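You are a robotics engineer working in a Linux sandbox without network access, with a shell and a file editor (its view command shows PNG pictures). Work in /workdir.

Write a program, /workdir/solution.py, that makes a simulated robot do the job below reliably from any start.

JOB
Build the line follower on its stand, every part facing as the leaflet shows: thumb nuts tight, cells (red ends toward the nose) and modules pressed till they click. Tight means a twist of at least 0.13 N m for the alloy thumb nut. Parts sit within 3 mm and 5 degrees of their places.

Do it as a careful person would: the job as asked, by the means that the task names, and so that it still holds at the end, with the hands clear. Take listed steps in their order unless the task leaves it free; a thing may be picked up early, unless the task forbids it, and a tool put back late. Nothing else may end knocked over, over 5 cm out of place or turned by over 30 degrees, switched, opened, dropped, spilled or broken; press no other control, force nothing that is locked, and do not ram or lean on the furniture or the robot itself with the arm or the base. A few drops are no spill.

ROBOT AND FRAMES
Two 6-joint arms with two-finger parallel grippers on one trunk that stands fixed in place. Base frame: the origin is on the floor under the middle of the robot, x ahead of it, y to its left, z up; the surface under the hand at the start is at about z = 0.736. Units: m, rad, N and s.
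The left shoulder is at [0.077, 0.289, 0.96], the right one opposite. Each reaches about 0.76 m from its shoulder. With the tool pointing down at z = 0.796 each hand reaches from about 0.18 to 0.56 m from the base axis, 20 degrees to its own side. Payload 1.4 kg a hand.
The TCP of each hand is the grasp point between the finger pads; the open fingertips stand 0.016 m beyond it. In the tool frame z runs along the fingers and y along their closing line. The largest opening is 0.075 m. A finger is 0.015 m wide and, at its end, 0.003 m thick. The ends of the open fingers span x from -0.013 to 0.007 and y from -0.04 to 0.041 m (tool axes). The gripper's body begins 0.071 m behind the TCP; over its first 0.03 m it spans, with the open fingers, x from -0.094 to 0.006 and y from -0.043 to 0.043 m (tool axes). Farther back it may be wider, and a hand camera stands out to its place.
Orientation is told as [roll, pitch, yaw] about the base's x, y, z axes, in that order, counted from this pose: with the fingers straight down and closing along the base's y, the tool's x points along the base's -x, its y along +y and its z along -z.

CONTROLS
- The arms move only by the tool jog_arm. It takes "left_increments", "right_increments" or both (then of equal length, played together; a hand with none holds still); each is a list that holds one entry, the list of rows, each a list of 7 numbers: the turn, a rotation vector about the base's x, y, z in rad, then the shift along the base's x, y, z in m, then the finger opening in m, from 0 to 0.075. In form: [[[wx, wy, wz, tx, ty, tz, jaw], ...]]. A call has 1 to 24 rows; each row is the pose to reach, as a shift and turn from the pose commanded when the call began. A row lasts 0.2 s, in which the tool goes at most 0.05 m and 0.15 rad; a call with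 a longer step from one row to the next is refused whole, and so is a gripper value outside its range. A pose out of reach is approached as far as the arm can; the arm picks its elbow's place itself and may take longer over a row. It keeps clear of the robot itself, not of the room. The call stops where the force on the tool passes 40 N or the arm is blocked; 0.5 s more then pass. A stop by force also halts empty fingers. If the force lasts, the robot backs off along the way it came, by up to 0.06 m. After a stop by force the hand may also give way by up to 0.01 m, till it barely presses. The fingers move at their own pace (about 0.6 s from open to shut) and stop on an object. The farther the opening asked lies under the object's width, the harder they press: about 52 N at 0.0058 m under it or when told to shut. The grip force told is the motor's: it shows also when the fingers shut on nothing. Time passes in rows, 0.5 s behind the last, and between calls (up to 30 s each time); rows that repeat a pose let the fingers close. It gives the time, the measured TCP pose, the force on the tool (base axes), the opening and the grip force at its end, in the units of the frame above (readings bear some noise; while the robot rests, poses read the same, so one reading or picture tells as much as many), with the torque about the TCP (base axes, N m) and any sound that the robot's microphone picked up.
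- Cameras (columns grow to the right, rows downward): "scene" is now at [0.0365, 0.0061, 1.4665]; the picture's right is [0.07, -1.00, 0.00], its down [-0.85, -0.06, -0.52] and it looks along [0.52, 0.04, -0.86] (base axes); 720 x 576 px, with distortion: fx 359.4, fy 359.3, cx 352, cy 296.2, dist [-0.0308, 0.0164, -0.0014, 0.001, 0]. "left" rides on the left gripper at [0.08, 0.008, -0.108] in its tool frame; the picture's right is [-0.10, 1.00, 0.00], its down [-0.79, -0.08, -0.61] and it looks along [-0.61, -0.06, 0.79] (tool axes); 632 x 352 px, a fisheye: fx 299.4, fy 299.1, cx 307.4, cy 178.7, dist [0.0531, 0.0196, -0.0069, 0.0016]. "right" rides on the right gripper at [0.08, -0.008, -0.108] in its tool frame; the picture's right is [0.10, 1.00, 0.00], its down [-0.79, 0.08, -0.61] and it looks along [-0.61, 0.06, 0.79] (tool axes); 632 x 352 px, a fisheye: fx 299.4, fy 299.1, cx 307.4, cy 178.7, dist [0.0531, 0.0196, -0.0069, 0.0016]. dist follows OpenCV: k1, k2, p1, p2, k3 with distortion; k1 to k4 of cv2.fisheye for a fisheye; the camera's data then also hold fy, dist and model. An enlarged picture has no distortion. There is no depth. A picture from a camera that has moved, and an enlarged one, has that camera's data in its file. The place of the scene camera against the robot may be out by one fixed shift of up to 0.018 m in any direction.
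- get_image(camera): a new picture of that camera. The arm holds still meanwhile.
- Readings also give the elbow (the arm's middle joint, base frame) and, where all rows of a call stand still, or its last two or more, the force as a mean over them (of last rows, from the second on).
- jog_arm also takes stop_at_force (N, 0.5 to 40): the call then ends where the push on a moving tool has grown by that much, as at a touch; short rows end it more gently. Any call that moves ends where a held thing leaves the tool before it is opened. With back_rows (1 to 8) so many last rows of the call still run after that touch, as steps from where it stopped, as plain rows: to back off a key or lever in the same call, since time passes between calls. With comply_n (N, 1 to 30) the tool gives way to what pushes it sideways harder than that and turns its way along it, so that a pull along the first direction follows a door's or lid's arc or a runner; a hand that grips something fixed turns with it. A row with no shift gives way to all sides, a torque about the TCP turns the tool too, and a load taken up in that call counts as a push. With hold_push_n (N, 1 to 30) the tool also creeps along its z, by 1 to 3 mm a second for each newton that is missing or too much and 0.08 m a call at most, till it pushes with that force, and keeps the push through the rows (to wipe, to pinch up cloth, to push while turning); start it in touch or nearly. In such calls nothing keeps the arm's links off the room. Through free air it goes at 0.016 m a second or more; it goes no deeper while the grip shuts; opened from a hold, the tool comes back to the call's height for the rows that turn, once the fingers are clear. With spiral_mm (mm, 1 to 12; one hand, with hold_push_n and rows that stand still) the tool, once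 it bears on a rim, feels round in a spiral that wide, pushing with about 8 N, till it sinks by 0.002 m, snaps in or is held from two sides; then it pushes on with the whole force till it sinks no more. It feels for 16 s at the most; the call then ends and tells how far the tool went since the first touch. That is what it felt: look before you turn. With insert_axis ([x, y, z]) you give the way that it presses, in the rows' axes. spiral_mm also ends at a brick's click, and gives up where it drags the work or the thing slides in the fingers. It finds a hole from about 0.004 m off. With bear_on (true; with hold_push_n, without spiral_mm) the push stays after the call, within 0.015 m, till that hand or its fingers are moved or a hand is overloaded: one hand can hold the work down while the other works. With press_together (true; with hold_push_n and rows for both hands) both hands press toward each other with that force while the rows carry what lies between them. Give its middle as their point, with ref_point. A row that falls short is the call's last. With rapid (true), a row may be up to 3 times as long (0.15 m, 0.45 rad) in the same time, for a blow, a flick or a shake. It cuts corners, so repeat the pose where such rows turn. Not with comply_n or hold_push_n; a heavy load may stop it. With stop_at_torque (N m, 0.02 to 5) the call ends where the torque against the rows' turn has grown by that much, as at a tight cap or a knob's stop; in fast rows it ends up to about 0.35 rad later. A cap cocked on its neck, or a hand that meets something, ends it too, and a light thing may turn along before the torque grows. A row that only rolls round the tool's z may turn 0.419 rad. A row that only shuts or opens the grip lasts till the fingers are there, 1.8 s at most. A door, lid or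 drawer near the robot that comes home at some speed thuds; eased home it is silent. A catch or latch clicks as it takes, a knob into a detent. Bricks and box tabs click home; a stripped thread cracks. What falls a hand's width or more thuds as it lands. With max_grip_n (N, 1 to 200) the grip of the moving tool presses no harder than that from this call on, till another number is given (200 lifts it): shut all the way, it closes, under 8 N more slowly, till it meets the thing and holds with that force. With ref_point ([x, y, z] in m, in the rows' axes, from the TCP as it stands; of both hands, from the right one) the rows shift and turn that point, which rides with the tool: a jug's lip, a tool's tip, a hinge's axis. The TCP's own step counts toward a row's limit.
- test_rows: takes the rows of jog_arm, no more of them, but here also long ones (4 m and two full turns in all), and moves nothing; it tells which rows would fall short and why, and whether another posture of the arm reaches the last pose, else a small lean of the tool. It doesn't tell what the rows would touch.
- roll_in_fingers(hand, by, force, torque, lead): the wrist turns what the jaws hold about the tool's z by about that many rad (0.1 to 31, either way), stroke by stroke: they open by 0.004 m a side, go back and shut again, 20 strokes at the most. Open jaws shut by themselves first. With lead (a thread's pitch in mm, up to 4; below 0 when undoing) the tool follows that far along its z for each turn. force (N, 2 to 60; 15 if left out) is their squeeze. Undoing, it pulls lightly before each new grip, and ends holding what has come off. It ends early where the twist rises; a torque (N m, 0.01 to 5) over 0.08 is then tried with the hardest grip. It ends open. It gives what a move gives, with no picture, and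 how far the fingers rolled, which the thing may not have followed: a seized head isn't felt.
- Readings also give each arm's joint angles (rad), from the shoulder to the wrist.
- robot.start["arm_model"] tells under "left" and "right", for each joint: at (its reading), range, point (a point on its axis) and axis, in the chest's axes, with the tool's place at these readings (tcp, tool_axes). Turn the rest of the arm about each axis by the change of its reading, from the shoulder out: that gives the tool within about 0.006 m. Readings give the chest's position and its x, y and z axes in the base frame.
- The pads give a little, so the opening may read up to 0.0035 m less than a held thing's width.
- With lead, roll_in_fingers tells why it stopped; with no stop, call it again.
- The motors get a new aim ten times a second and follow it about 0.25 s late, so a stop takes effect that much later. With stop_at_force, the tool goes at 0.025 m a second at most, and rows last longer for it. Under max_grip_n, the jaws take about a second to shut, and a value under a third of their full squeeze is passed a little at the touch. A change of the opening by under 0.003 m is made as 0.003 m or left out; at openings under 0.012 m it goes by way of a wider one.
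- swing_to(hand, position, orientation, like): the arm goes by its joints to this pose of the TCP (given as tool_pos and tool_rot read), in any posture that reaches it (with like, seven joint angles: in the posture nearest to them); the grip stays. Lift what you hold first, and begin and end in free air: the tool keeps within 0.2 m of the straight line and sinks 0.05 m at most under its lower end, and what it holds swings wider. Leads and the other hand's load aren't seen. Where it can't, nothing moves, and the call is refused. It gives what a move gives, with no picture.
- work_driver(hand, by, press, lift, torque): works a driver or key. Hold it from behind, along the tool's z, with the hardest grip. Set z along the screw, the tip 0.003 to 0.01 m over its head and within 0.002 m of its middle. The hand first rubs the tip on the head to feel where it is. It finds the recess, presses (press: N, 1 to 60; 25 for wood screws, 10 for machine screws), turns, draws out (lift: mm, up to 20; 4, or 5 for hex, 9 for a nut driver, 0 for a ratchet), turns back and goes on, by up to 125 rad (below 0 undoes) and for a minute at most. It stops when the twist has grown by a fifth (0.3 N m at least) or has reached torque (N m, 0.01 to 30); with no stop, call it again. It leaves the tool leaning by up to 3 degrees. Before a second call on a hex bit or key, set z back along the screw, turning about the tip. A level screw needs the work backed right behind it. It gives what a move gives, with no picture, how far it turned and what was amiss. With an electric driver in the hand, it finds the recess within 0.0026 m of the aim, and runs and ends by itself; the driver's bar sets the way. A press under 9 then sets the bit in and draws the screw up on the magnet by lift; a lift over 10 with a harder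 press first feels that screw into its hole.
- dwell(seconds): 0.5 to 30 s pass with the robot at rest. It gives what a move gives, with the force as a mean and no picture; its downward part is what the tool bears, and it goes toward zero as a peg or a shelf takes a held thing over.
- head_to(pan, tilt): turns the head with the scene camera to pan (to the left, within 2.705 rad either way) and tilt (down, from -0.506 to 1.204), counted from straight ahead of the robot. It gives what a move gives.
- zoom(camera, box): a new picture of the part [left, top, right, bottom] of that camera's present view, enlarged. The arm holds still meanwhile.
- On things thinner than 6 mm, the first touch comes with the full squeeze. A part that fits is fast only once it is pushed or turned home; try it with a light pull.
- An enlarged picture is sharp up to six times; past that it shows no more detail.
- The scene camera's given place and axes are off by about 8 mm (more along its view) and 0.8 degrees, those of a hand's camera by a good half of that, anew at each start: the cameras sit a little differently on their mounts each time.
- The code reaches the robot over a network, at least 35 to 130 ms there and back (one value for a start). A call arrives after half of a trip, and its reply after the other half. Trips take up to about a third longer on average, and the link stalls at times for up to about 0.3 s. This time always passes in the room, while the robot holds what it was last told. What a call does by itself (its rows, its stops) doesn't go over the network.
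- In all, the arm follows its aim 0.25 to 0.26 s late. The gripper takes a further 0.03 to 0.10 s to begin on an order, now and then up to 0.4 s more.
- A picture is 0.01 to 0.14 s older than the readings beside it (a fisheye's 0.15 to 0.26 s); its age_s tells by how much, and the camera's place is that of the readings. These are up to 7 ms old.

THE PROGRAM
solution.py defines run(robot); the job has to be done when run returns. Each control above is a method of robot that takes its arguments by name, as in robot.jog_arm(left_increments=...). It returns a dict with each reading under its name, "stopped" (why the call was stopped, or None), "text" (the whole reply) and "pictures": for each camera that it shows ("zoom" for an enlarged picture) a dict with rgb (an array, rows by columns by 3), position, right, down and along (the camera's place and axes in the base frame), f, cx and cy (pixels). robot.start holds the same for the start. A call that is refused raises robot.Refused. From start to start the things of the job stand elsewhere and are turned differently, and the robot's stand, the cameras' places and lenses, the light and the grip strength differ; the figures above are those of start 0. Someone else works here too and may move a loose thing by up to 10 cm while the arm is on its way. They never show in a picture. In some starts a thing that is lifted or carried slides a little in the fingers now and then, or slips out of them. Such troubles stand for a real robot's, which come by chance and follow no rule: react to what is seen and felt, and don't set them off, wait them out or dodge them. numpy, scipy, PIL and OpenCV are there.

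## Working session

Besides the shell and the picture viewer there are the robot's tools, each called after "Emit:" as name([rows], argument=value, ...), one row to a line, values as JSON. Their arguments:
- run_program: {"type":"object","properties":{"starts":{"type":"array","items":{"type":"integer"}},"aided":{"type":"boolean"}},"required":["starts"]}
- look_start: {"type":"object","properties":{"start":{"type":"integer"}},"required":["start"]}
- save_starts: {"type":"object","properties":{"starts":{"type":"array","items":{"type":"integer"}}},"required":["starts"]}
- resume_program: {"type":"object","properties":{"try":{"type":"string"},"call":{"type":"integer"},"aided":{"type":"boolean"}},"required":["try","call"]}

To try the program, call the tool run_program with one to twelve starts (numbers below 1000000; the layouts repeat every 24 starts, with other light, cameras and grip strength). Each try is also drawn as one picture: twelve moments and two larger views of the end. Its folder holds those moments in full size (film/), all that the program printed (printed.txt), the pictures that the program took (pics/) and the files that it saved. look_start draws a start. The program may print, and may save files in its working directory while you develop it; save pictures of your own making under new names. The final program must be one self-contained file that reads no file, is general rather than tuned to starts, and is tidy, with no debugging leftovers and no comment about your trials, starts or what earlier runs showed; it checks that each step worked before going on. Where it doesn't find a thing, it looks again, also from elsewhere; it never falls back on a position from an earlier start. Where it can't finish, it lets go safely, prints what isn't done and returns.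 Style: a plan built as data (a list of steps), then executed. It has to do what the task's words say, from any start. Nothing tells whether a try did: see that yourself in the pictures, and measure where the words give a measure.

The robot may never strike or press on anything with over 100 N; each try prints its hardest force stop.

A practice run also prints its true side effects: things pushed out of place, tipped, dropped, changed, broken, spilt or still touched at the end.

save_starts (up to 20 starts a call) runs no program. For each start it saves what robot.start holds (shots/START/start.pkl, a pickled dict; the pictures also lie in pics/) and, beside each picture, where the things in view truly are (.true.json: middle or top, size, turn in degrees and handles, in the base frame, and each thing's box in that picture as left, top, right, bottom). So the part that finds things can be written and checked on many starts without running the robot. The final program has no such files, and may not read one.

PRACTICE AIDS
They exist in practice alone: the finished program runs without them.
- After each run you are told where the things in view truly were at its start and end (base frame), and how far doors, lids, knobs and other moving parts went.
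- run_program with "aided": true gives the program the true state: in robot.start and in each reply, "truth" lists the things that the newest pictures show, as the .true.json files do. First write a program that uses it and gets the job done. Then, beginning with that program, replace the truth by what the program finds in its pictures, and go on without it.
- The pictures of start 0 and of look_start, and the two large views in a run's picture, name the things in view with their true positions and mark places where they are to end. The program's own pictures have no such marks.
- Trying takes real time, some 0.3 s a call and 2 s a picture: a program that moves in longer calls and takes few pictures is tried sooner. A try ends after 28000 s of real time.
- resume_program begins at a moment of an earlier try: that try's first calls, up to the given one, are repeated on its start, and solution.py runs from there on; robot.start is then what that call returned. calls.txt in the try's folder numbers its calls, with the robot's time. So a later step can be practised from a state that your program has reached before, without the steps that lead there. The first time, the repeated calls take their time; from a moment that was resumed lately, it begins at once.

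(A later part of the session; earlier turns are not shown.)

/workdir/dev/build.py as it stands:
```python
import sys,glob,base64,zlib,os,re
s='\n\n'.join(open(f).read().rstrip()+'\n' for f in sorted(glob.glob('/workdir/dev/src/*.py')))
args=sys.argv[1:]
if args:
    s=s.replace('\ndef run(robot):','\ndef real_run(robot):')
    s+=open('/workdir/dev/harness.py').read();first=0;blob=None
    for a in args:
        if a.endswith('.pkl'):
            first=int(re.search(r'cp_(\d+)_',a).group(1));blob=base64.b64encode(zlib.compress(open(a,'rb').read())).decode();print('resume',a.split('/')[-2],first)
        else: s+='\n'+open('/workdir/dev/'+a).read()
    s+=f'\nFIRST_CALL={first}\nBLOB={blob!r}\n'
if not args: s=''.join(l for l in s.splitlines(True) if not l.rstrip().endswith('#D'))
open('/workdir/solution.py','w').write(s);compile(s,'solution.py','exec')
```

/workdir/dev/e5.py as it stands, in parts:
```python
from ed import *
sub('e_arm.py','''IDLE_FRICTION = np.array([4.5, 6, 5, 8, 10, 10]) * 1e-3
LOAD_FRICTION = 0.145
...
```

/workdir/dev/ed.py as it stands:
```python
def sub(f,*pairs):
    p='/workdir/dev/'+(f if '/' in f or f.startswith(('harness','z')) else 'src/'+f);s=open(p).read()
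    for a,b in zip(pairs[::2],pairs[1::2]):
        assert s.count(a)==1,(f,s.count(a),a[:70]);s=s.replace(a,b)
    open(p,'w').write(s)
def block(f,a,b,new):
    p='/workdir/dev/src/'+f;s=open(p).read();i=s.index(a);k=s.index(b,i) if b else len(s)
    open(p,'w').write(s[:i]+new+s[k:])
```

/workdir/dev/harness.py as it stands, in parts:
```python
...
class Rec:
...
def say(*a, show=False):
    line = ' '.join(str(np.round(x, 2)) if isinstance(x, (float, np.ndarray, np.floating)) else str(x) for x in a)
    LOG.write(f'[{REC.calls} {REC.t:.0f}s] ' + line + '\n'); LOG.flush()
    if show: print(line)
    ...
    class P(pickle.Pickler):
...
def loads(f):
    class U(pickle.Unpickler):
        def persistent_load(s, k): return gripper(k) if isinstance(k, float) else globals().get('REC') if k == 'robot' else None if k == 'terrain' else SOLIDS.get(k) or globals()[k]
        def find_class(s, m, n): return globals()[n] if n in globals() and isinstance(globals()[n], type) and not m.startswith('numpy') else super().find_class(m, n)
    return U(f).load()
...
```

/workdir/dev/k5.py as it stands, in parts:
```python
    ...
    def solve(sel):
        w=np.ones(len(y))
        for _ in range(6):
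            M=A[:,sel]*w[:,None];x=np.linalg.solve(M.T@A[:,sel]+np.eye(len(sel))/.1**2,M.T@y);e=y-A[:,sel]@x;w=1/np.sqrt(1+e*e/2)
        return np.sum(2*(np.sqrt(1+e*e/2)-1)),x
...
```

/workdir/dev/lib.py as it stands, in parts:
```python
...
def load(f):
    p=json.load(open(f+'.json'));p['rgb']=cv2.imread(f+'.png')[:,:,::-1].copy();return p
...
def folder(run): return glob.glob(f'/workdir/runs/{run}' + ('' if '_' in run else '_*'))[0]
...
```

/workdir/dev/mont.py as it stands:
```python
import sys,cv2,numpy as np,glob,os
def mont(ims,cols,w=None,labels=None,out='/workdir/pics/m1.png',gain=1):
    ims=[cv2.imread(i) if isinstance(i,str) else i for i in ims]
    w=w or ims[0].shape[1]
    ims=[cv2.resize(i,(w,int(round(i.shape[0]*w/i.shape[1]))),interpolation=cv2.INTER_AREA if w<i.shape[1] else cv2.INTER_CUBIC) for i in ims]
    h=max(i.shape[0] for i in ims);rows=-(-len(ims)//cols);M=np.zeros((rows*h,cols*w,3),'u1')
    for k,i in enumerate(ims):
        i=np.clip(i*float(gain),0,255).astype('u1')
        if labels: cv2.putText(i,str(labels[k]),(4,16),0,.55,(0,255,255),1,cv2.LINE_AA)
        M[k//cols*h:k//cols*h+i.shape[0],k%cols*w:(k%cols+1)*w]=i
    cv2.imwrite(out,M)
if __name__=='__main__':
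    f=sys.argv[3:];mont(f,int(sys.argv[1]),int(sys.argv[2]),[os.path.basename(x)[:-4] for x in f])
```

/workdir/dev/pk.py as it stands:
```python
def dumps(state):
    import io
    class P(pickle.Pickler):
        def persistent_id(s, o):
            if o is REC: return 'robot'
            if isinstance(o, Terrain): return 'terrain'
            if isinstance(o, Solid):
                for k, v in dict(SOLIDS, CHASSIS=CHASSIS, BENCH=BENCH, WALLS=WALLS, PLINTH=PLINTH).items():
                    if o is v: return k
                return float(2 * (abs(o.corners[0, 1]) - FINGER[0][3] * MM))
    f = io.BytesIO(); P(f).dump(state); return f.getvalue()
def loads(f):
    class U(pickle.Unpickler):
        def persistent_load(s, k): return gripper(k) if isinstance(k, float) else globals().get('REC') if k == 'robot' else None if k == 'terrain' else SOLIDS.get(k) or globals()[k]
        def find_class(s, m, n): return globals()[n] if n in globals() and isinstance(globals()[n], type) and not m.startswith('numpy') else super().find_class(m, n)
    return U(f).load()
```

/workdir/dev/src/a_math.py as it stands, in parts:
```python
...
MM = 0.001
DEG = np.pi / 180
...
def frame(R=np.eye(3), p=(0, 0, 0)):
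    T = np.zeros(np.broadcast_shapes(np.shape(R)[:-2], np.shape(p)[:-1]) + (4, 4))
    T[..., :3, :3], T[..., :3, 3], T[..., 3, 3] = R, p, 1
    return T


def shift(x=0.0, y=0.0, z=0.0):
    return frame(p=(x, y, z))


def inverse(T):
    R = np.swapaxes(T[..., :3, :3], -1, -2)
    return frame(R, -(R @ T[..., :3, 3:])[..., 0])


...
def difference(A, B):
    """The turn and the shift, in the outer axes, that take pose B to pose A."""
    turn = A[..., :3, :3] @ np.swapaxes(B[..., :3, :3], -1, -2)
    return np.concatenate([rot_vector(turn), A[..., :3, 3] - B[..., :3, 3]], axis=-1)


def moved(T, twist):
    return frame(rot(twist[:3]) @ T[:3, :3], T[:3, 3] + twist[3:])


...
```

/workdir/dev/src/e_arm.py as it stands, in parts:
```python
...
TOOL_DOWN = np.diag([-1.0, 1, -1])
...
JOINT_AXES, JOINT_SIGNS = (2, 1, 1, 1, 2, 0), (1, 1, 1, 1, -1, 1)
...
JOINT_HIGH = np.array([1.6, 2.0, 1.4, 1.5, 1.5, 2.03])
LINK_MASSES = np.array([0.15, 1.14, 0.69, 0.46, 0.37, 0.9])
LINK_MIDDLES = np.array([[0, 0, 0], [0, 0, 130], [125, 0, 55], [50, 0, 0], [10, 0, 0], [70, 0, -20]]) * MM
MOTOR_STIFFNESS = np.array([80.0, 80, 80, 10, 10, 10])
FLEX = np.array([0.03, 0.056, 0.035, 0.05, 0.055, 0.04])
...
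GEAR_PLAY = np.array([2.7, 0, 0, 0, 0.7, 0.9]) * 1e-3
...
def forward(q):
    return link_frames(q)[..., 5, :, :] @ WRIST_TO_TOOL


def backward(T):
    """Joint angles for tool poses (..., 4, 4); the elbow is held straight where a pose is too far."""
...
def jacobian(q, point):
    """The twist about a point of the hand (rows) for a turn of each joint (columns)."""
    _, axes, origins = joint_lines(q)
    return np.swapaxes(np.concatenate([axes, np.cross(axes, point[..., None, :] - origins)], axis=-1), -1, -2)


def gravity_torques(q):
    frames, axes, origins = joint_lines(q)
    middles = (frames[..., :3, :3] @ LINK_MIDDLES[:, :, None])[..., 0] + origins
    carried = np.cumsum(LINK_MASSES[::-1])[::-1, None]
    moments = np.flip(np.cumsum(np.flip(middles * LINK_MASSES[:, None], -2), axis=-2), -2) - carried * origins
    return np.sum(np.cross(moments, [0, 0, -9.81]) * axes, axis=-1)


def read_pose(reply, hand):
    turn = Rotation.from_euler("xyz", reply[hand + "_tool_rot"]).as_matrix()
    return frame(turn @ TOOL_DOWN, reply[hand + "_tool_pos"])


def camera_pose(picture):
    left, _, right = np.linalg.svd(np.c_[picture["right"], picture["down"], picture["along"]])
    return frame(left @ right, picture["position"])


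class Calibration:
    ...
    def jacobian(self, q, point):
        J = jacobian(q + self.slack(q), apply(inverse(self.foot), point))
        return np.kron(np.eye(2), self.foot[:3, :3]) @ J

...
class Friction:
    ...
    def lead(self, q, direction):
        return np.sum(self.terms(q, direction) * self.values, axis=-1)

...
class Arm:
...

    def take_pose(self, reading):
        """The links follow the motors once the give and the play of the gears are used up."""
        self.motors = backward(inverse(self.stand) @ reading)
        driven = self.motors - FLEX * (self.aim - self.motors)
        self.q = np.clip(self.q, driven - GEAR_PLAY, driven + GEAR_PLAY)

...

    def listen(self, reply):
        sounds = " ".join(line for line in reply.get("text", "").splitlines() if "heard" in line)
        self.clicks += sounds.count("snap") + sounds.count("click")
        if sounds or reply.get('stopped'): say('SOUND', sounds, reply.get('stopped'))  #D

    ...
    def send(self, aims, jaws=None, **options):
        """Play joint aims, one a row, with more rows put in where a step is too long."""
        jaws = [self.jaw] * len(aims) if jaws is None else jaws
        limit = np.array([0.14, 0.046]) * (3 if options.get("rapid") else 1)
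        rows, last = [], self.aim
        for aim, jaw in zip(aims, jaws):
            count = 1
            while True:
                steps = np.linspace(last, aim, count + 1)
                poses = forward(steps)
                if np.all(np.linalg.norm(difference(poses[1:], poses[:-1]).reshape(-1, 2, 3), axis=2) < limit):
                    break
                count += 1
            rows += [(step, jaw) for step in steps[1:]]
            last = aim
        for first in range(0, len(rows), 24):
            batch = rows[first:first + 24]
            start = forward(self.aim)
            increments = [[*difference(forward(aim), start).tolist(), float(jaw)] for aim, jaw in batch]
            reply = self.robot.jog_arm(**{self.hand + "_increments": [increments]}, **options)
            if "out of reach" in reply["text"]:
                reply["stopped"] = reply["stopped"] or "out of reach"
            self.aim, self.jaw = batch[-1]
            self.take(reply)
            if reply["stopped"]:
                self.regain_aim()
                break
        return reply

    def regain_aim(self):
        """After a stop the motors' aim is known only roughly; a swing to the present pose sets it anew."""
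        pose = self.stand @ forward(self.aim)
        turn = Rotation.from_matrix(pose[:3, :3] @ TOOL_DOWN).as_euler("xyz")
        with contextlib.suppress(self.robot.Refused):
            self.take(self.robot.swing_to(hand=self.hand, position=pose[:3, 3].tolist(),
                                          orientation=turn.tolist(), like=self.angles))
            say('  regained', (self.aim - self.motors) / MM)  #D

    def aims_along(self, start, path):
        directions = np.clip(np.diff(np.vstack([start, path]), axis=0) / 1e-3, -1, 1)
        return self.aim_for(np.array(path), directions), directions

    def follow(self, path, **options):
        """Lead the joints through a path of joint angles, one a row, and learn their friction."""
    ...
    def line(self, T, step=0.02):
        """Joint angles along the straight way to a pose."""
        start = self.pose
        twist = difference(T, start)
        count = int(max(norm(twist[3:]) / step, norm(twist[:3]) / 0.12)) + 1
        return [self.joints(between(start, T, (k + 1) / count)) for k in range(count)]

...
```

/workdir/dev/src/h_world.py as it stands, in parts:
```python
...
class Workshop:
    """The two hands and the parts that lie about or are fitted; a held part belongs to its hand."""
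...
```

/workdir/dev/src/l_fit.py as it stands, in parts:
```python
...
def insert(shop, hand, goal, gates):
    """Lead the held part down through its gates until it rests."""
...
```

```bash
cd /workdir/dev; ./L 027 130 | sed -n '/^.129 /,/^.150 /p' | cut -d' ' -f1,3-; echo; ./L 027 130 | sed -n '/^.250 /,$p' | grep -v "nudge\|look\| held"| cut -d' ' -f1,3-; python - <<'EOF'
import pickle
L=pickle.load(open('/workdir/runs/027_start12/log.pkl','rb'))
n,k,e,t=L[231-119]; print(e['text'].splitlines()[-2:], e['stopped'])
EOF
```

```text
[129 look 0.77 828 [-0.23 0.04 0.06 -1.77 0.32 -0.22]
[129 held 0.91 [-0.03 0.21 -0.01 0.09 0.04 0.]
[131 nudge [0. -6.63 0. 0. -4.8 40.11] [0. -0.33 1.52 -3.1 -8.03 34.08]
[132 nudge [0. -7.02 0. 0. 3.5 0.] [0. -8.15 -0.05 0.59 8.55 2.15]
[133 nudge [0. 0. 0. 0. -4.56 0.] [0. 0.6 -5.71 4.42 -2.63 0.]
[134 nudge [0. 3.23 0. 0. 0. -3.93] [0. -0.31 4.47 -3.86 -0.32 -6.36]
[135 look 0.69 643 [0.1 -0.24 -0.16 0.49 -0.71 0.02]
[135 held 0.95 [-0.01 -0.17 0. -0.09 -0. -0.02]
[135 line up [0.39 -0.31 1.84 -0.49 1.3 -0.77] [0.19 -0.15 0.31 -0.8 3.65 -0.64]
[136 nudge [0. 2.71 0. 0. -8.3 22.86] [0. 6.38 4.75 -1.35 -9.59 15.99]
[137 nudge [0. -6.19 0. 0. 0. 22.97] [-0.11 -8.36 -2.59 0.88 -0.64 18.86]
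[138 nudge [0. 3.76 0. 0. 0. 2.41] [0. 5.88 4.3 -1.49 0.77 0.62]
[139 nudge [0. -4.61 0. 0. 0. 8.71] [0. 0.11 -8.37 11.15 -0.86 7.29]
[140 look 0.7 679 [-0.12 0.08 -0.07 -0.26 -0.35 -0.41]
[140 held 0.96 [-0.02 -0.14 -0. -0.02 0.02 0.]
[140 line up [0.37 -0.99 4.29 -0.67 -0.43 -4.38] [0.18 -0.5 0.72 0.68 1.15 -3.65]
[141 nudge [0. 8.76 0. 0. 0. 10.47] [0. 0.22 5.17 -4.53 0. 8.88]
[142 nudge [0. 5.9 0. 0. 0. 0.] [0. 13.68 -1.52 2.46 -0.25 0.57]
[143 nudge [0. -6.83 0. 0. -2.58 3.65] [0. -6.35 -1.42 2.93 -1.08 0.1]
[144 nudge [0. 0. 0. -5.88 0. -18.27] [0. -3.44 -1.42 0.47 -0.44 -26.63]
[145 look 0.69 666 [0.08 -0.11 0.03 0.28 0.21 0.2]
[145 held 0.92 [0.03 0.07 0. 0.01 -0.01 -0.]
[145 line up [0.43 -1.22 3.3 0.92 0.6 -2.71] [0.22 -0.61 0.55 3.76 2.86 -2.26]
[146 nudge [0. 5.71 0. -7.66 0. 0.] [0. -1.1 2.77 -22.09 -0.19 0.]
[147 nudge [0. 5.23 0. 0. 5.57 -77.58] [0. 9.99 4.54 -1.95 9.33 -53.55]
[148 nudge [0. -7.06 0. 0. -3.99 -14.37] [0. -13.01 -2.35 0.44 -4.71 -17.9]
[149 nudge [0. 7.32 0. 0. 0. -6.51] [-0.69 -0.16 2.99 -3.63 -0.49 -14.07]
[150 dipped [0.17 -0.03 0.64 0.36 0.04 1.82] gate 6.5 [1.21 -0.15 2.49]

[250 travel left 17 to [10.44 16.84 80.59] miss [0.16 -0.3 -0.02 1.24 -0.7 4.47] None
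[257 line up [0.12 -0.27 0.11 -0.99 -2. -3.88] [0.03 -0.18 0.07 -0.64 -0.54 -3.23]
[260 line up [0.48 -0.45 0.1 -0.41 -0.81 -0.8] [0.12 -0.3 0.07 -0.54 -0.38 -0.67]
[261 dipped [-0.42 0.18 -0.13 0.13 0.31 5.32] gate 15 [3.24 6.24 4.49]
[267 line up [-0.52 -3.7 0.64 -1.2 -0.89 -3.42] [-0.13 -3.7 0.64 -1.95 0.26 -2.85]
[272 line up [1.62 -3.09 0.35 0.39 0.03 0.86] [0.41 -3.09 0.35 0.78 -0.3 0.71]
[275 line up [2.91 -0.43 -0.39 -0.11 0.13 0.49] [0.73 -0.43 -0.39 -0.68 -0.03 0.41]
[276 dipped [-0.92 -0.52 0.36 0.87 0.21 4.21] gate 9 [2.53 4.61 4.49]
[277 down [-0.01 -0.55 0.27 1.25 0.29 4.2] [2.99 6.07 -1.51]
[278 SOUND heard: snap None
[278 pressed 16 1 [13.63 17.57 34.74] [-1.71 -1.49 -1.29]
[281 located cell 0.61 [0.18 3.25 0.37 0.96 -0.14 0.48]
[281 TRUTH cell [11.1 17.5 36.5] y0 t25 chass [-0.4 -0.1 37.5] y0 t0
[281 done 4 48 s 40 calls
[281 === STEP 5 near cell
[281 start cell 1.72 left width 18.0 34.0 along [-0.11 0.18 -0.98] tip [-0.12 -2.55 4.41] 1
[282 travel left 14 to [-195.87 111.05 45.86] miss [-0.65 0.39 0.09 -0.85 -1.89 -3.56] None
[284 study [-195.5 118.85 9.1] [('cell', 142, 2061, 990, 0.72), ('cell', 142, 2061, 990, 0.72), ('cell', 142, 2060, 987, 0.7
[284 found off by [-0.1 -0.25 -0.3 0.72 1.57 -0.16]
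[285 at grip [-0.45 -0.23 0.32 -1.31 -1.2 -0.75]
[287 settled [-0.17 -0.61 -0.21 -0.03 -0.46 -0.31] [0.31 1.68 -0.9]
[288 gripped 17.2 of 18.0 40.5
[290 stop 0.04 True [12. -17.5 35.] tilt 150.0 along [0.16 0. -0.99] 34.0
[291 travel left 16 to [6.95 -20.12 73.47] miss [-0.6 0.23 0.14 0. -2.58 -2.3] None
[297 line up [-0.22 -0.45 0.09 -0.09 -0.15 -0.17] [-0.05 -0.3 0.06 -0.12 -0.06 -0.14]
[298 dipped [-0.32 0.75 0. -1.48 -1.38 9.59] gate 15 [1.04 0.87 3.]
[301 line up [-0.28 -0.21 -0.42 -0.19 -0.4 0.12] [-0.07 -0.21 -0.42 -0.7 -0.54 0.1]
[302 dipped [0.02 0.12 0.4 1.06 0.3 5.38] gate 9 [2.55 3.2 3.69]
[303 down [0.17 0.01 -0.01 1.15 0.4 3.77] [1.66 2.5 5.2]
[304 SOUND heard: snap None
[304 pressed 16 1 [13.12 -17.47 34.49] [0.61 0.02 0.3]
[307 located cell 0.76 [-0.48 0.05 -0.03 1.67 -0.28 -1.75]
[307 TROUBLE 5 the cell sits 2 mm and 0 degrees off
['chest axes: [[1.0, 0.0, 0.0], [0.0, 1.0, 0.0], [0.0, 0.0, 1.0]]', 'head pan, tilt: [0.304, 0.96]'] None
```

```bash
cd /workdir/dev; cat > v3.py <<'EOF'
from lib import *
np.set_printoptions(precision=2)
def series(run,hand='left',aim=None):
    L=pickle.load(open(folder(run)+'/log.pkl','rb'));st=shift(.06,.3*(1 if hand=='left' else -1),.96)
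    m=lambda e:backward(inverse(st)@read_pose(e,hand))
    T=forward(m(L[0][2]) if aim is None else aim);out=[]
    for i,(n,k,e,t) in enumerate(L):
        if n=='jog_arm' and hand+'_increments' in k:
            T=moved(T,np.array(k[hand+'_increments'][0][-1][:6]))
            if e['stopped']: T=forward(m(e))
        elif n=='swing_to': T=inverse(st)@frame(Rotation.from_euler('xyz',k['orientation']).as_matrix()@TOOL_DOWN,k['position'])
        else: continue
        out.append((i,n,backward(T),m(e)))
    return out
if __name__=='__main__':
    S=series('026')
    for g in range(4):
        rows=S[14*g+1:14*g+14:2];lag=np.array([a-m for _,_,a,m in rows]);q=rows[0][3]
        tw=(lag-lag.mean(0))@jacobian(q,forward(q)[:3,3]).T/MM
        print(rows[0][1],tw.std(0,ddof=1))
    shop=loads(open(folder('023')+'/cp_0119_after2.pkl','rb'))
    S=series('027',aim=shop.hands[0].aim)
    for (i0,_,a0,m0),(i,n,a,m) in zip(S,S[1:]):
        if 130<i+119<150: print(i+119,'pull',np.round((a-m0)/MM),'moved',np.round((m-m0)/MM,1),'lag',np.round((a-m)/MM))
    print(m,gravity_torques(m)/MOTOR_STIFFNESS/MM,shop.hands[0].friction.values.T)
EOF
python v3.py
```

```text
swing_to [2.19 1.12 0.98 0.31 0.35 0.3 ]
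swing_to [0.95 1.77 1.95 0.18 0.29 0.23]
jog_arm [1.89 1.53 1.7  0.86 0.56 0.35]
jog_arm [2.44 1.8  1.51 0.65 0.48 1.07]
131 pull [  3. -39.  -3.   1. -21.  51.] moved [ 2.8 -3.4  1.4 -2.  -8.4 36.7] lag [  0. -36.  -5.   3. -13.  14.]
132 pull [  0. -42.  -3.   0.  20.  -1.] moved [-0.3 -8.1 -0.   0.4 11.1  1.5] lag [  0. -34.  -3.  -0.   9.  -3.]
133 pull [  0.  -6.  -3.   0. -21.  -1.] moved [-0.2  2.1 -5.5  4.2 -5.4 -0.4] lag [  1.  -8.   2.  -4. -16.  -0.]
134 pull [  1.  25.  -3.   1.   0. -16.] moved [-0.7  1.4  4.1 -3.5  0.5 -8. ] lag [ 1. 23. -7.  4. -0. -8.]
136 pull [  1.  27.  -5.   4. -23.  34.] moved [  0.4   6.8   2.9   2.2 -10.3  17.8] lag [  1.  20.  -8.   2. -13.  16.]
137 pull [  1. -44.  -3.   0.  -0.  34.] moved [ -1.8 -11.3  -2.3   0.8   0.1  18.8] lag [  3. -32.  -1.  -0.  -0.  15.]
138 pull [ 3. 28. -3.  0. -1. 14.] moved [ 1.4  8.8  4.1 -1.4  2.   0.6] lag [ 1. 19. -7.  2. -3. 14.]
139 pull [  1. -40.  -3.   0.  -2.  21.] moved [-0.5 -3.1 -7.9 10.6 -2.1  7.3] lag [  2. -37.   5. -10.   0.  14.]
141 pull [ 2. 23. -6. -2. -0. 23.] moved [-0.  -4.7  2.1 -6.4  1.4  8.9] lag [ 2. 28. -8.  5. -1. 14.]
142 pull [ 2. 29. -3.  0. -1. -1.] moved [-0.6 13.  -1.3  2.1 -1.  -0.1] lag [ 2. 16. -2. -2. -0. -1.]
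143 pull [  2. -46.  -3.   1. -17.  17.] moved [ 1.  -9.3 -1.4  2.9 -1.9  0.8] lag [  1. -37.  -2.  -2. -15.  16.]
144 pull [  1.  -6.  -3. -18.   0. -36.] moved [ -1.1  -1.6  -1.4  -0.3   0.4 -29.3] lag [  3.  -5.  -2. -17.  -0.  -6.]
146 pull [  3.  28.  -7. -16.  -1.   1.] moved [  1.5   1.7  -0.9 -16.   -0.2   0.3] lag [ 1. 27. -6. -0. -1.  1.]
147 pull [  1.  30.  -3.   1.  19. -63.] moved [ -0.5   9.6   4.5  -1.8  11.2 -53.9] lag [ 2. 20. -8.  2.  7. -9.]
148 pull [  2. -46.  -3.   0. -19. -26.] moved [  0.1 -15.8  -2.1   0.3  -7.2 -17.9] lag [  2. -30.  -1.   0. -12.  -8.]
149 pull [  2.  32.  -3.   0.  -0. -17.] moved [ -1.7   3.2   2.8  -3.4   0.1 -13.9] lag [ 3. 29. -6.  4. -1. -3.]
[-0.41  0.79 -0.23  0.91  0.09  1.  ] [  0.   132.    63.16   7.99   8.61  -0.54] [[ 0.01  0.01  0.    0.01  0.01  0.01]
 [ 0.14  0.15  0.12  0.14  0.16  0.14]
 [ 0.04  0.01  0.05 -0.03  0.04  0.04]]
```

```bash
cd /workdir/dev; cat > v4.py <<'EOF'
from lib import *
np.set_printoptions(precision=1)
shop=loads(open(folder('023')+'/cp_0119_after2.pkl','rb'));h=shop.hands[0]
L=pickle.load(open(folder('027')+'/log.pkl','rb'));st=h.stand
ref=None
for i in range(130-119,150-119):
    n,k,e,t=L[i]
    if n=='zoom':
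        m=backward(inverse(st)@camera_pose(e['pictures']['zoom'])@inverse(h.told_mount));print(i+119,'zoom',(m-ref[0])/MM,[x for x in e if 'left' in x][:2]);continue
    m=backward(inverse(st)@read_pose(e,'left'));j=np.delete(e['left_joint angles'],2)
    if ref is None: ref=m,j
    print(i+119,'jog ',(m-ref[0])/MM,(j-ref[1])/MM)
EOF
python v4.py
```

```text
130 jog  [0. 0. 0. 0. 0. 0.] [0. 0. 0. 0. 0. 0.]
131 jog  [ 2.8 -3.4  1.4 -2.  -8.4 36.7] [ -4.  -3.   0.   0.   8. -38.]
132 jog  [  2.5 -11.4   1.4  -1.6   2.7  38.1] [ -4. -10.   0.   0.  -4. -38.]
133 jog  [ 2.2 -9.3 -4.1  2.6 -2.6 37.7] [ -4. -12.   0.   0.   1. -40.]
134 jog  [ 1.5 -7.9  0.  -0.8 -2.1 29.8] [ -2.  -8.   2.  -1.   1. -29.]
135 zoom [ 1.4 -7.3 -1.7  2.7 -1.4 28.9] []
136 jog  [  1.9  -1.1   3.    1.4 -12.4  47.6] [ -4.   0.   0.   2.  12. -49.]
137 jog  [  0.2 -12.4   0.6   2.2 -12.3  66.4] [ -2. -12.   0.   4.  12. -68.]
138 jog  [  1.5  -3.6   4.7   0.8 -10.3  67. ] [ -2.  -1.   0.   4.  10. -68.]
139 jog  [  1.   -6.7  -3.3  11.3 -12.4  74.3] [ -2.  -5.  -7.  14.  10. -75.]
140 zoom [  1.1 -14.8  -5.8   8.9 -10.4  74.3] []
141 jog  [  1.  -11.4  -1.1   5.  -11.   83.2] [ -2. -10.  -3.   7.  10. -85.]
142 jog  [  0.4   1.7  -2.4   7.1 -12.   83.1] [ -2.   2.  -5.   9.  10. -84.]
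143 jog  [  1.3  -7.6  -3.9  10.  -13.9  84. ] [ -4.  -7.  -5.  13.  12. -85.]
144 jog  [  0.2  -9.3  -5.3   9.7 -13.5  54.6] [ -2. -10.  -5.  11.  12. -57.]
145 zoom [  0.5  -8.3  -8.7  14.7 -12.2  54.6] []
146 jog  [  1.6  -7.5  -6.2  -6.3 -13.7  54.9] [ -4.  -8.  -3.  -6.  12. -56.]
147 jog  [ 1.1  2.1 -1.7 -8.1 -2.5  0.9] [-2.  4. -5. -5.  3. -1.]
148 jog  [  1.2 -13.8  -3.8  -7.8  -9.7 -16.9] [ -2. -14.  -5.  -5.   8.  18.]
149 jog  [ -0.5 -10.6  -1.  -11.2  -9.6 -30.8] [  0. -10.  -2. -10.   8.  30.]
```

```bash
cd /workdir/dev; cat > v5.py <<'EOF'
from lib import *
np.set_printoptions(precision=2)
L=pickle.load(open(folder('026')+'/log.pkl','rb'));st=shift(.06,.3,.96)
R=[e for n,k,e,t in L if n in('jog_arm','swing_to')]
J=np.array([np.delete(e['left_joint angles'],2) for e in R])/MM
for g in range(4): print(J[14*g+1:14*g+14:2].std(0,ddof=1),J[14*g+1:14*g+14:2].mean(0)-J[1])
print(J[-7:]-J[-7])
L=pickle.load(open(folder('027')+'/log.pkl','rb'))
R=[e for n,k,e,t in L if n in('jog_arm','swing_to')]
J=np.array([np.delete(e['left_joint angles'],2) for e in R]);P=np.array([inverse(st)@read_pose(e,'left') for e in R]);M=backward(P)
S=np.array([-1,1,1,1,-1,-1]);off=np.median(M-S*J,0);print(np.round(off,4).tolist())
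print('joint resid',(M-S*J-off).std(0)/MM,'pose resid',difference(P,forward(S*J+off)).std(0)/MM)
for k in range(6):
    steps=np.linspace(1.2e-3,2.5e-3,20000);a=np.abs(np.exp(2j*np.pi*J[:,k,None]/steps).mean(0));print(k,round(steps[a.argmax()]/MM,4),round(a.max(),2),end='; ')
print();print(np.array([np.delete(e['right_joint angles'],2) for e in R[:6]])/MM,np.array([e['right_tool_pos']+e['right_tool_rot'] for e in R[:60]]).std(0)/MM)
EOF
python v5.py
```

```text
[2.27 2.77 2.81 2.37 2.14 1.46] [-1.14  5.   -5.71  4.57 -1.71 -1.14]
[1.25 2.19 1.25 1.7  0.53 1.38] [-12.71  33.86  19.71  31.29 -32.57 -33.29]
[2.43 3.85 4.02 2.24 1.62 1.86] [-0.29  6.14 -6.14 10.   -6.57 -4.14]
[2.   2.57 3.15 3.86 1.95 2.21] [-13.    29.57  19.29  28.29 -28.86 -26.71]
[[  0.   0.   0.   0.   0.   0.]
 [  0.   0.   0.   0.   2.   2.]
 [  0.   0.  -1.   0.   2.   2.]
 [  5.  -2.  -5.   0.   9.   4.]
 [  7.  -2. -10.   0.  11.   7.]
 [  9.  -2. -10.  -2.  12.  11.]
 [  9.  -9. -12.  -6.  12.  11.]]
[-0.0001, -0.0001, -1.5708, -0.0, 1.5707, -0.0001]
joint resid [0.66 1.19 2.02 1.66 0.88 0.84] pose resid [0.97 1.1  0.89 0.27 0.35 0.33]
0 2.3418 0.62; 1 1.7453 0.54; 2 2.3413 0.5; 3 2.342 0.47; 4 2.3418 0.6; 5 2.3417 0.57; 
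[[-297. -510. 1777. 1407. 1573.    5.]
 [-297. -510. 1777. 1407. 1573.    5.]
 [-297. -510. 1777. 1407. 1573.    5.]
 [-297. -510. 1777. 1407. 1573.    5.]
 [-297. -510. 1777. 1407. 1573.    5.]
 [-297. -510. 1777. 1407. 1573.    5.]] [0.13 0.1  0.07 1.2  1.   1.49]
```

```bash
cd /workdir/dev; cat > v5.py <<'EOF'
from lib import *
np.set_printoptions(precision=2)
st=shift(.06,.3,.96)
L=pickle.load(open(folder('027')+'/log.pkl','rb'))
R=[e for n,k,e,t in L if n in('jog_arm','swing_to')]
for e in R[10:22]: print(e['right_tool_pos'],e['right_tool_rot'],e['right_joint angles'],e['chest position'])
def period(x,lo,hi):
    steps=np.linspace(lo,hi,60000);a=np.abs(np.exp(2j*np.pi*x[:,None]/steps).mean(0));return round(steps[a.argmax()]/MM,4),round(a.max(),2)
X=np.array([e['left_tool_pos']+e['left_tool_rot'] for e in R])
print([period(X[:,k],*((.3e-3,2e-3) if k<3 else (1.5e-3,5e-3))) for k in range(6)])
for run in ('027','024','022','019','009'):
    L=pickle.load(open(folder(run)+'/log.pkl','rb'));R=[x[2] for x in L if x[0] in('jog_arm','swing_to')]
    J=np.unique(np.array([np.delete(e['left_joint angles'],2) for e in R]).ravel());print(run,len(J),period(J,2.01e-3,6e-3))
EOF
python v5.py | sed 's/np.float64//g'
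```

```text
[0.2286, -0.3517, 1.0867] [0.0, -0.47, -0.302] [-0.297, -0.51, 0.0, 1.777, 1.407, 1.573, 0.005] [0.0001, 0.0, 0.9599]
[0.2286, -0.3517, 1.0867] [0.0, -0.47, -0.302] [-0.297, -0.51, 0.0, 1.777, 1.407, 1.573, 0.005] [0.0001, 0.0, 0.9599]
[0.2286, -0.3517, 1.0867] [0.0, -0.47, -0.302] [-0.297, -0.51, 0.0, 1.777, 1.407, 1.573, 0.005] [0.0001, 0.0, 0.9599]
[0.2286, -0.3517, 1.0867] [0.0, -0.47, -0.302] [-0.297, -0.51, 0.0, 1.777, 1.407, 1.573, 0.005] [0.0001, 0.0, 0.9599]
[0.2286, -0.3517, 1.0867] [0.0, -0.47, -0.302] [-0.297, -0.51, 0.0, 1.777, 1.407, 1.573, 0.005] [0.0001, 0.0, 0.9599]
[0.2286, -0.3517, 1.0867] [0.0, -0.47, -0.302] [-0.297, -0.51, 0.0, 1.777, 1.407, 1.573, 0.005] [0.0001, 0.0, 0.9599]
[0.2286, -0.3517, 1.0867] [0.0, -0.47, -0.302] [-0.297, -0.51, 0.0, 1.777, 1.407, 1.573, 0.005] [0.0001, 0.0, 0.9599]
[0.2286, -0.3517, 1.0867] [0.0, -0.47, -0.302] [-0.297, -0.51, 0.0, 1.777, 1.407, 1.573, 0.005] [0.0001, 0.0, 0.9599]
[0.2286, -0.3517, 1.0867] [0.0, -0.47, -0.302] [-0.297, -0.51, 0.0, 1.777, 1.407, 1.573, 0.005] [0.0001, 0.0, 0.9599]
[0.2286, -0.3517, 1.0866] [0.0, -0.47, -0.302] [-0.297, -0.51, 0.0, 1.777, 1.407, 1.573, 0.005] [0.0001, 0.0, 0.9599]
[0.2286, -0.3517, 1.0866] [0.0, -0.47, -0.302] [-0.297, -0.51, 0.0, 1.777, 1.407, 1.573, 0.005] [0.0001, 0.0, 0.9599]
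[0.2286, -0.3517, 1.0866] [0.0, -0.47, -0.302] [-0.297, -0.51, 0.0, 1.777, 1.407, 1.573, 0.005] [0.0001, 0.0, 0.9599]
[((0.8143), (0.2)), ((0.6315), (0.18)), ((1.1261), (0.24)), ((2.3426), (0.43)), ((2.3412), (0.45)), ((2.3417), (0.45))]
027 423 ((2.3416), (0.54))
024 390 ((2.3418), (0.55))
022 223 ((2.3416), (0.57))
019 39 ((2.3416), (0.57))
009 176 ((2.3418), (0.55))
```

```bash
cd /workdir/dev; cat > /tmp/e.py <<'EOF'
import sys;sys.path.insert(0,'/workdir/dev')
from ed import *
block('e_arm.py','    def take_pose(','    def listen(','''    def take_pose(self, reading, angles=None):
        """Blend the readings of tool and joints; the links follow the motors once the gears' give and play are used up."""
        tool = inverse(self.stand) @ reading
        motors = backward(tool)
        J = jacobian(motors, tool[:3, 3]) * np.repeat([1, 7], 3)[:, None]
        told, trust = (self.motors, 0.05) if angles is None else (np.delete(angles, 2) * READ_SIGNS + READ_ZEROS, 1)
        self.motors = motors + np.linalg.solve(J.T @ J + trust * np.eye(6), trust * (told - motors))
        driven = self.motors - FLEX * (self.aim - self.motors)
        self.q = np.clip(self.q, driven - GEAR_PLAY, driven + GEAR_PLAY)

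    def take(self, reply):
        """Take in the readings of a reply."""
        if reply.get("stopped"):
            self.aim = backward(inverse(self.stand) @ read_pose(reply, self.hand))
        self.gap, self.angles = reply[self.hand + "_finger_gap"], list(reply[self.hand + "_joint angles"])
        self.take_pose(read_pose(reply, self.hand), self.angles)
        self.listen(reply)
        self.rested = False
        self.twist = reply[self.hand + "_wrist_torque"][2]  #D
        self.force, self.reply = self.calibration.foot[:3, :3] @ reply[self.hand + "_ft_force"], {k: v for k, v in reply.items() if k != 'pictures'}  #D

''')
block('e_arm.py','    def regain_aim(','    def aims_along(','''    def swing(self, aim):
        """Set the aim outright, to one near by; this is steadier than a row, and after a stop it makes the aim known again."""
        pose = self.stand @ forward(aim)
        turn = Rotation.from_matrix(pose[:3, :3] @ TOOL_DOWN).as_euler("xyz")
        try:
            reply = self.robot.swing_to(hand=self.hand, position=pose[:3, 3].tolist(), orientation=turn.tolist(), like=self.angles)
        except self.robot.Refused:
            say('SWING REFUSED', traceback.format_exc()[-300:])  #D
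            reply = self.robot.jog_arm(**{self.hand + "_increments": [[[*difference(forward(aim), forward(self.aim)).tolist(), self.jaw]] * 2]}, rapid=True)
        self.aim = aim
        self.take(reply)

''')
sub('e_arm.py','self.regain_aim()','self.swing(self.aim)','LINK_MASSES = ','READ_SIGNS, READ_ZEROS = np.array([-1, 1, 1, 1, -1, -1]), np.array([0, 0, -90, 0, 90, 0]) * DEG\nLINK_MASSES = ')
EOF
python /tmp/e.py; cat > z4.py <<'EOF'
def experiment(robot):
    shop = Workshop(robot); h = shop.hands[1]; D = []; rnd = np.random.default_rng(1)
    for q0 in (np.array([0.3, 0.75, -0.5, 1.1, 0.09, 1.0]), np.array([0.3, 0.2, 0.25, 1.0, 0.0, 0.0])):
        h.follow(list(np.linspace(h.q, q0, 10)[1:]), rapid=True)
        for k in range(45):
            d = np.where(np.abs(h.q - q0) > 0.01, np.sign(q0 - h.q), rnd.choice([-1, 1], 6))
            rest = h.friction.lead(h.q, np.zeros(6)); f = h.friction.lead(h.q, np.ones(6)) - rest
            pull = d * (f + rnd.uniform(-0.005, 0.012, 6)); m = h.motors
            h.swing(m + rest + pull); m1 = h.motors
            h.take(robot.dwell(seconds=0.5))
            D.append((q0, f, pull, m1 - m, h.motors - m))
    pickle.dump(np.array(D), open('D.pkl', 'wb'))
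EOF
python build.py z4.py
```

```text
(no output)
```

Emit:
run_program(starts=[12], aided=true)

```text
start 12: the program ran to its end; ended at 175 s after 183 calls; force stops 0; side effects: none; picture: runs/028_start12/film.png
truly, at the start (base frame, m): drive unit middle [0.47, 0.47, 0.778], turned -82.0 degrees; drive unit middle [0.484, 0.371, 0.778], turned -82.0 degrees; clamp bar middle [0.422, 0.541, 0.761], turned -82.0 degrees; upper deck middle [0.598, -0.106, 0.762], turned -82.0 degrees; lithium cell middle [0.395, 0.635, 0.743], turned 73.0 degrees; line sensor middle [0.446, -0.031, 0.753], turned -82.0 degrees; lithium cell middle [0.587, 0.363, 0.755], turned 76.0 degrees; line sensor middle [0.651, -0.199, 0.753], turned -152.0 degrees; alloy thumb nut middle [0.594, 0.145, 0.752], turned -96.0 degrees; alloy thumb nut middle [0.513, -0.158, 0.752], turned -167.0 degrees; alloy thumb nut middle [0.367, -0.098, 0.74], turned -113.0 degrees; controller board middle [0.412, -0.262, 0.749], turned -88.0 degrees; driver module middle [0.569, -0.238, 0.755], turned -52.0 degrees; buzzer module middle [0.556, -0.177, 0.755], turned -75.0 degrees; range sensor middle [0.483, -0.277, 0.754], turned -78.0 degrees
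truly, at the end (base frame, m): drive unit middle [0.47, 0.47, 0.778], turned -82.0 degrees; drive unit middle [0.484, 0.371, 0.778], turned -82.0 degrees; clamp bar middle [0.422, 0.541, 0.761], turned -82.0 degrees; upper deck middle [0.598, -0.106, 0.762], turned -82.0 degrees; lithium cell middle [0.395, 0.635, 0.743], turned 73.0 degrees; line sensor middle [0.446, -0.031, 0.753], turned -82.0 degrees; lithium cell middle [0.587, 0.363, 0.755], turned 76.0 degrees; line sensor middle [0.651, -0.199, 0.753], turned -152.0 degrees; alloy thumb nut middle [0.594, 0.145, 0.752], turned -96.0 degrees; alloy thumb nut middle [0.513, -0.158, 0.752], turned -167.0 degrees; alloy thumb nut middle [0.367, -0.098, 0.74], turned -113.0 degrees; controller board middle [0.412, -0.262, 0.749], turned -88.0 degrees; driver module middle [0.569, -0.238, 0.755], turned -52.0 degrees; buzzer module middle [0.556, -0.177, 0.755], turned -75.0 degrees; range sensor middle [0.483, -0.277, 0.754], turned -78.0 degrees
calls 183 sim 175 real 96
```

```bash
cd /workdir/dev; cat > v6.py <<'EOF'
import pickle,numpy as np,cv2,glob,sys
D=pickle.load(open(glob.glob(f'/workdir/runs/{sys.argv[1]}*/D.pkl')[0],'rb'))*1e3
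im=np.full((520,1320,3),255,'u1')
for r in range(2):
  for j in range(6):
    d=D[45*r:45*r+45,:,j];s=np.sign(d[:,2]);x=np.abs(d[:,2])-d[:,1];o=np.array([220*j+70,260*r+220]);P=lambda a,b:tuple(int(v) for v in o+[a*11,-b*11])
    cv2.line(im,P(-5,0),P(12,0),0);cv2.line(im,P(0,0),P(12,12),(180,)*3);cv2.line(im,P(0,0),P(0,15),(180,)*3)
    for a,b,c in zip(x,s*d[:,3],s*d[:,4]): cv2.line(im,P(a,b),P(a,c),(0,0,255));cv2.circle(im,P(a,c),2,(200,0,0),-1)
    cv2.putText(im,f'j{j+1} f={d[0,1]:.0f}',P(-5,18),0,.5,0)
cv2.imwrite('/workdir/pics/m1.png',im)
EOF
python v6.py 028
```

```text
(no output)
```

View /workdir/pics/m1.png

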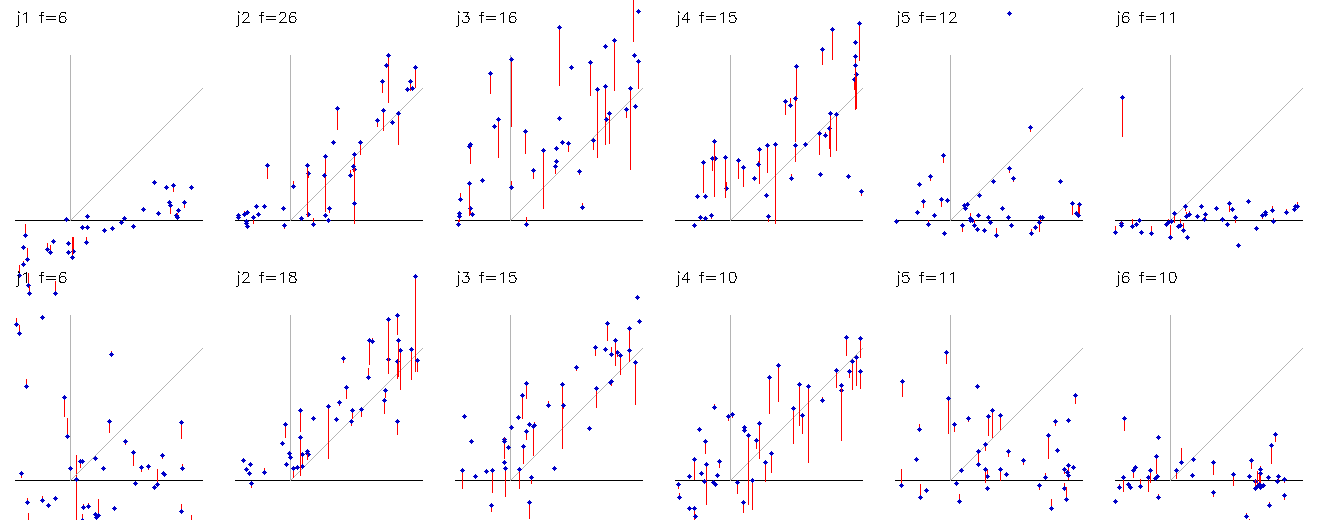

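```bash
cd /workdir/dev; cat > v5.py <<'EOF'
from lib import *
L=pickle.load(open(folder('022')+'/log.pkl','rb'));R=[e for n,k,e,t in L if n in('jog_arm','swing_to')]
J=np.array([np.delete(e['right_joint angles'],2) for e in R]);M=backward(np.array([inverse(shift(.06,-.3,.96))@read_pose(e,'right') for e in R]))
print([np.polyfit(J[:,k],M[:,k],1) for k in range(6)])
EOF
python v5.py; cat > /tmp/e.py <<'EOF'
import sys;sys.path.insert(0,'/workdir/dev')
from ed import *
sub('e_arm.py','READ_SIGNS, READ_ZEROS = np.array([-1, 1, 1, 1, -1, -1]), np.array([0, 0, -90, 0, 90, 0]) * DEG','READ_ZEROS = np.array([0, 0, 90, 0, 90, 0]) * DEG',
'''        told, trust = (self.motors, 0.05) if angles is None else (np.delete(angles, 2) * READ_SIGNS + READ_ZEROS, 1)
''','''        signs = np.where(np.equal(JOINT_AXES, 1), 1, -self.side)
        told, trust = (self.motors, 0.05) if angles is None else ((np.delete(angles, 2) - READ_ZEROS) * signs, 1)
''')
EOF
python /tmp/e.py; cat > z4.py <<'EOF'
def experiment(robot):
    shop = Workshop(robot); h = shop.hands[1]; D = []; rnd = np.random.default_rng(1)
    q0 = np.array([0.3, 0.6, -0.3, 1.1, 0.09, 1.0])
    h.follow(list(np.linspace(h.q, q0, 10)[1:]), rapid=True)
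    for go in (h.swing, lambda a: h.send([a] * 3)):
        for k in range(45):
            d = np.where(np.abs(h.q - q0) > 0.01, np.sign(q0 - h.q), rnd.choice([-1, 1], 6))
            rest = h.friction.lead(h.q, np.zeros(6)); f = h.friction.lead(h.q, np.ones(6)) - rest
            pull = d * (f + rnd.uniform(-0.005, 0.012, 6)); m = h.motors
            go(m + rest + pull); m1 = h.motors
            h.take(robot.dwell(seconds=0.5))
            D.append((q0, f, pull, m1 - m, h.motors - m))
    pickle.dump(np.array(D), open('D.pkl', 'wb'))
EOF
python build.py z4.py
```

```text
[array([ 1.001, -0.001]), array([1., 0.]), array([ 0.999, -1.57 ]), array([ 1.001, -0.002]), array([ 1.001, -1.573]), array([ 0.999, -0.001])]
```

Emit:
run_program(starts=[12], aided=true)

```text
start 12: the program ran to its end; ended at 189 s after 182 calls; force stops 0; side effects: none; picture: runs/029_start12/film.png
truly, at the start (base frame, m): drive unit middle [0.47, 0.47, 0.778], turned -82.0 degrees; drive unit middle [0.484, 0.371, 0.778], turned -82.0 degrees; clamp bar middle [0.422, 0.541, 0.761], turned -82.0 degrees; upper deck middle [0.598, -0.106, 0.762], turned -82.0 degrees; lithium cell middle [0.395, 0.635, 0.743], turned 73.0 degrees; line sensor middle [0.446, -0.031, 0.753], turned -82.0 degrees; lithium cell middle [0.587, 0.363, 0.755], turned 76.0 degrees; line sensor middle [0.651, -0.199, 0.753], turned -152.0 degrees; alloy thumb nut middle [0.594, 0.145, 0.752], turned -96.0 degrees; alloy thumb nut middle [0.513, -0.158, 0.752], turned -167.0 degrees; alloy thumb nut middle [0.367, -0.098, 0.74], turned -113.0 degrees; controller board middle [0.412, -0.262, 0.749], turned -88.0 degrees; driver module middle [0.569, -0.238, 0.755], turned -52.0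 degrees; buzzer module middle [0.556, -0.177, 0.755], turned -75.0 degrees; range sensor middle [0.483, -0.277, 0.754], turned -78.0 degrees
truly, at the end (base frame, m): drive unit middle [0.47, 0.47, 0.778], turned -82.0 degrees; drive unit middle [0.484, 0.371, 0.778], turned -82.0 degrees; clamp bar middle [0.422, 0.541, 0.761], turned -82.0 degrees; upper deck middle [0.598, -0.106, 0.762], turned -82.0 degrees; lithium cell middle [0.395, 0.635, 0.743], turned 73.0 degrees; line sensor middle [0.446, -0.031, 0.753], turned -82.0 degrees; lithium cell middle [0.587, 0.363, 0.755], turned 76.0 degrees; line sensor middle [0.651, -0.199, 0.753], turned -152.0 degrees; alloy thumb nut middle [0.594, 0.145, 0.752], turned -96.0 degrees; alloy thumb nut middle [0.513, -0.158, 0.752], turned -167.0 degrees; alloy thumb nut middle [0.367, -0.098, 0.74], turned -113.0 degrees; controller board middle [0.412, -0.262, 0.749], turned -88.0 degrees; driver module middle [0.569, -0.238, 0.755], turned -52.0 degrees; buzzer module middle [0.556, -0.177, 0.755], turned -75.0 degrees; range sensor middle [0.483, -0.277, 0.754], turned -78.0 degrees; robot chassis middle [0.496, 0.154, 0.783], turned -82.0 degrees
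calls 182 sim 189 real 92
```

```bash
cd /workdir/dev; python v6.py 029
```

```text
(no output)
```

View /workdir/pics/m1.png

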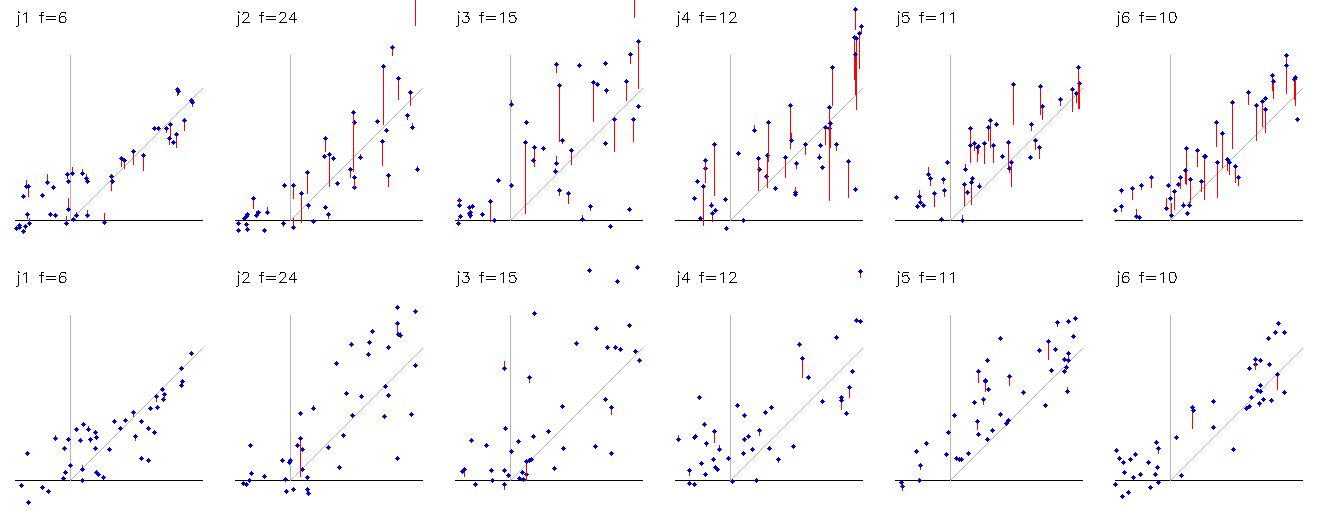

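```bash
cd /workdir/dev; python - <<'EOF'
import pickle,numpy as np
np.set_printoptions(precision=3,suppress=True)
L=pickle.load(open('/workdir/runs/027_start12/log.pkl','rb'))
n,k,e,t=L[231-119]; print([l for l in e['text'].splitlines() if 'reach' in l], e['left_joint angles'], e['time']-L[230-119][2]['time']);print(np.array(k['left_increments'][0]))
EOF
./M 027 3 440 267 281 307
```

```text
["left hand out of reach, approached as far as the arm can: row 1 (row 1: the arm can't take that pose from this posture; short by 0.0 m and 0.052 rad)"] [0.532, 0.915, 0.0, 1.129, 0.742, 1.539, -0.178] 1.400000000000034
[[ 0.     0.     0.     0.     0.     0.     0.029]
 [-0.014 -0.042  0.235  0.002 -0.007  0.015  0.029]
 [-0.052 -0.095  0.469  0.006 -0.016  0.03   0.029]
 [-0.007 -0.072  0.858  0.    -0.013  0.007  0.029]
 [-0.011 -0.089  1.164  0.001 -0.014  0.007  0.029]
 [-0.014 -0.1    1.36   0.002 -0.015  0.007  0.029]
 [-0.015 -0.103  1.428  0.002 -0.015  0.007  0.029]
 [-0.015 -0.103  1.428  0.002 -0.015  0.007  0.01 ]]
```

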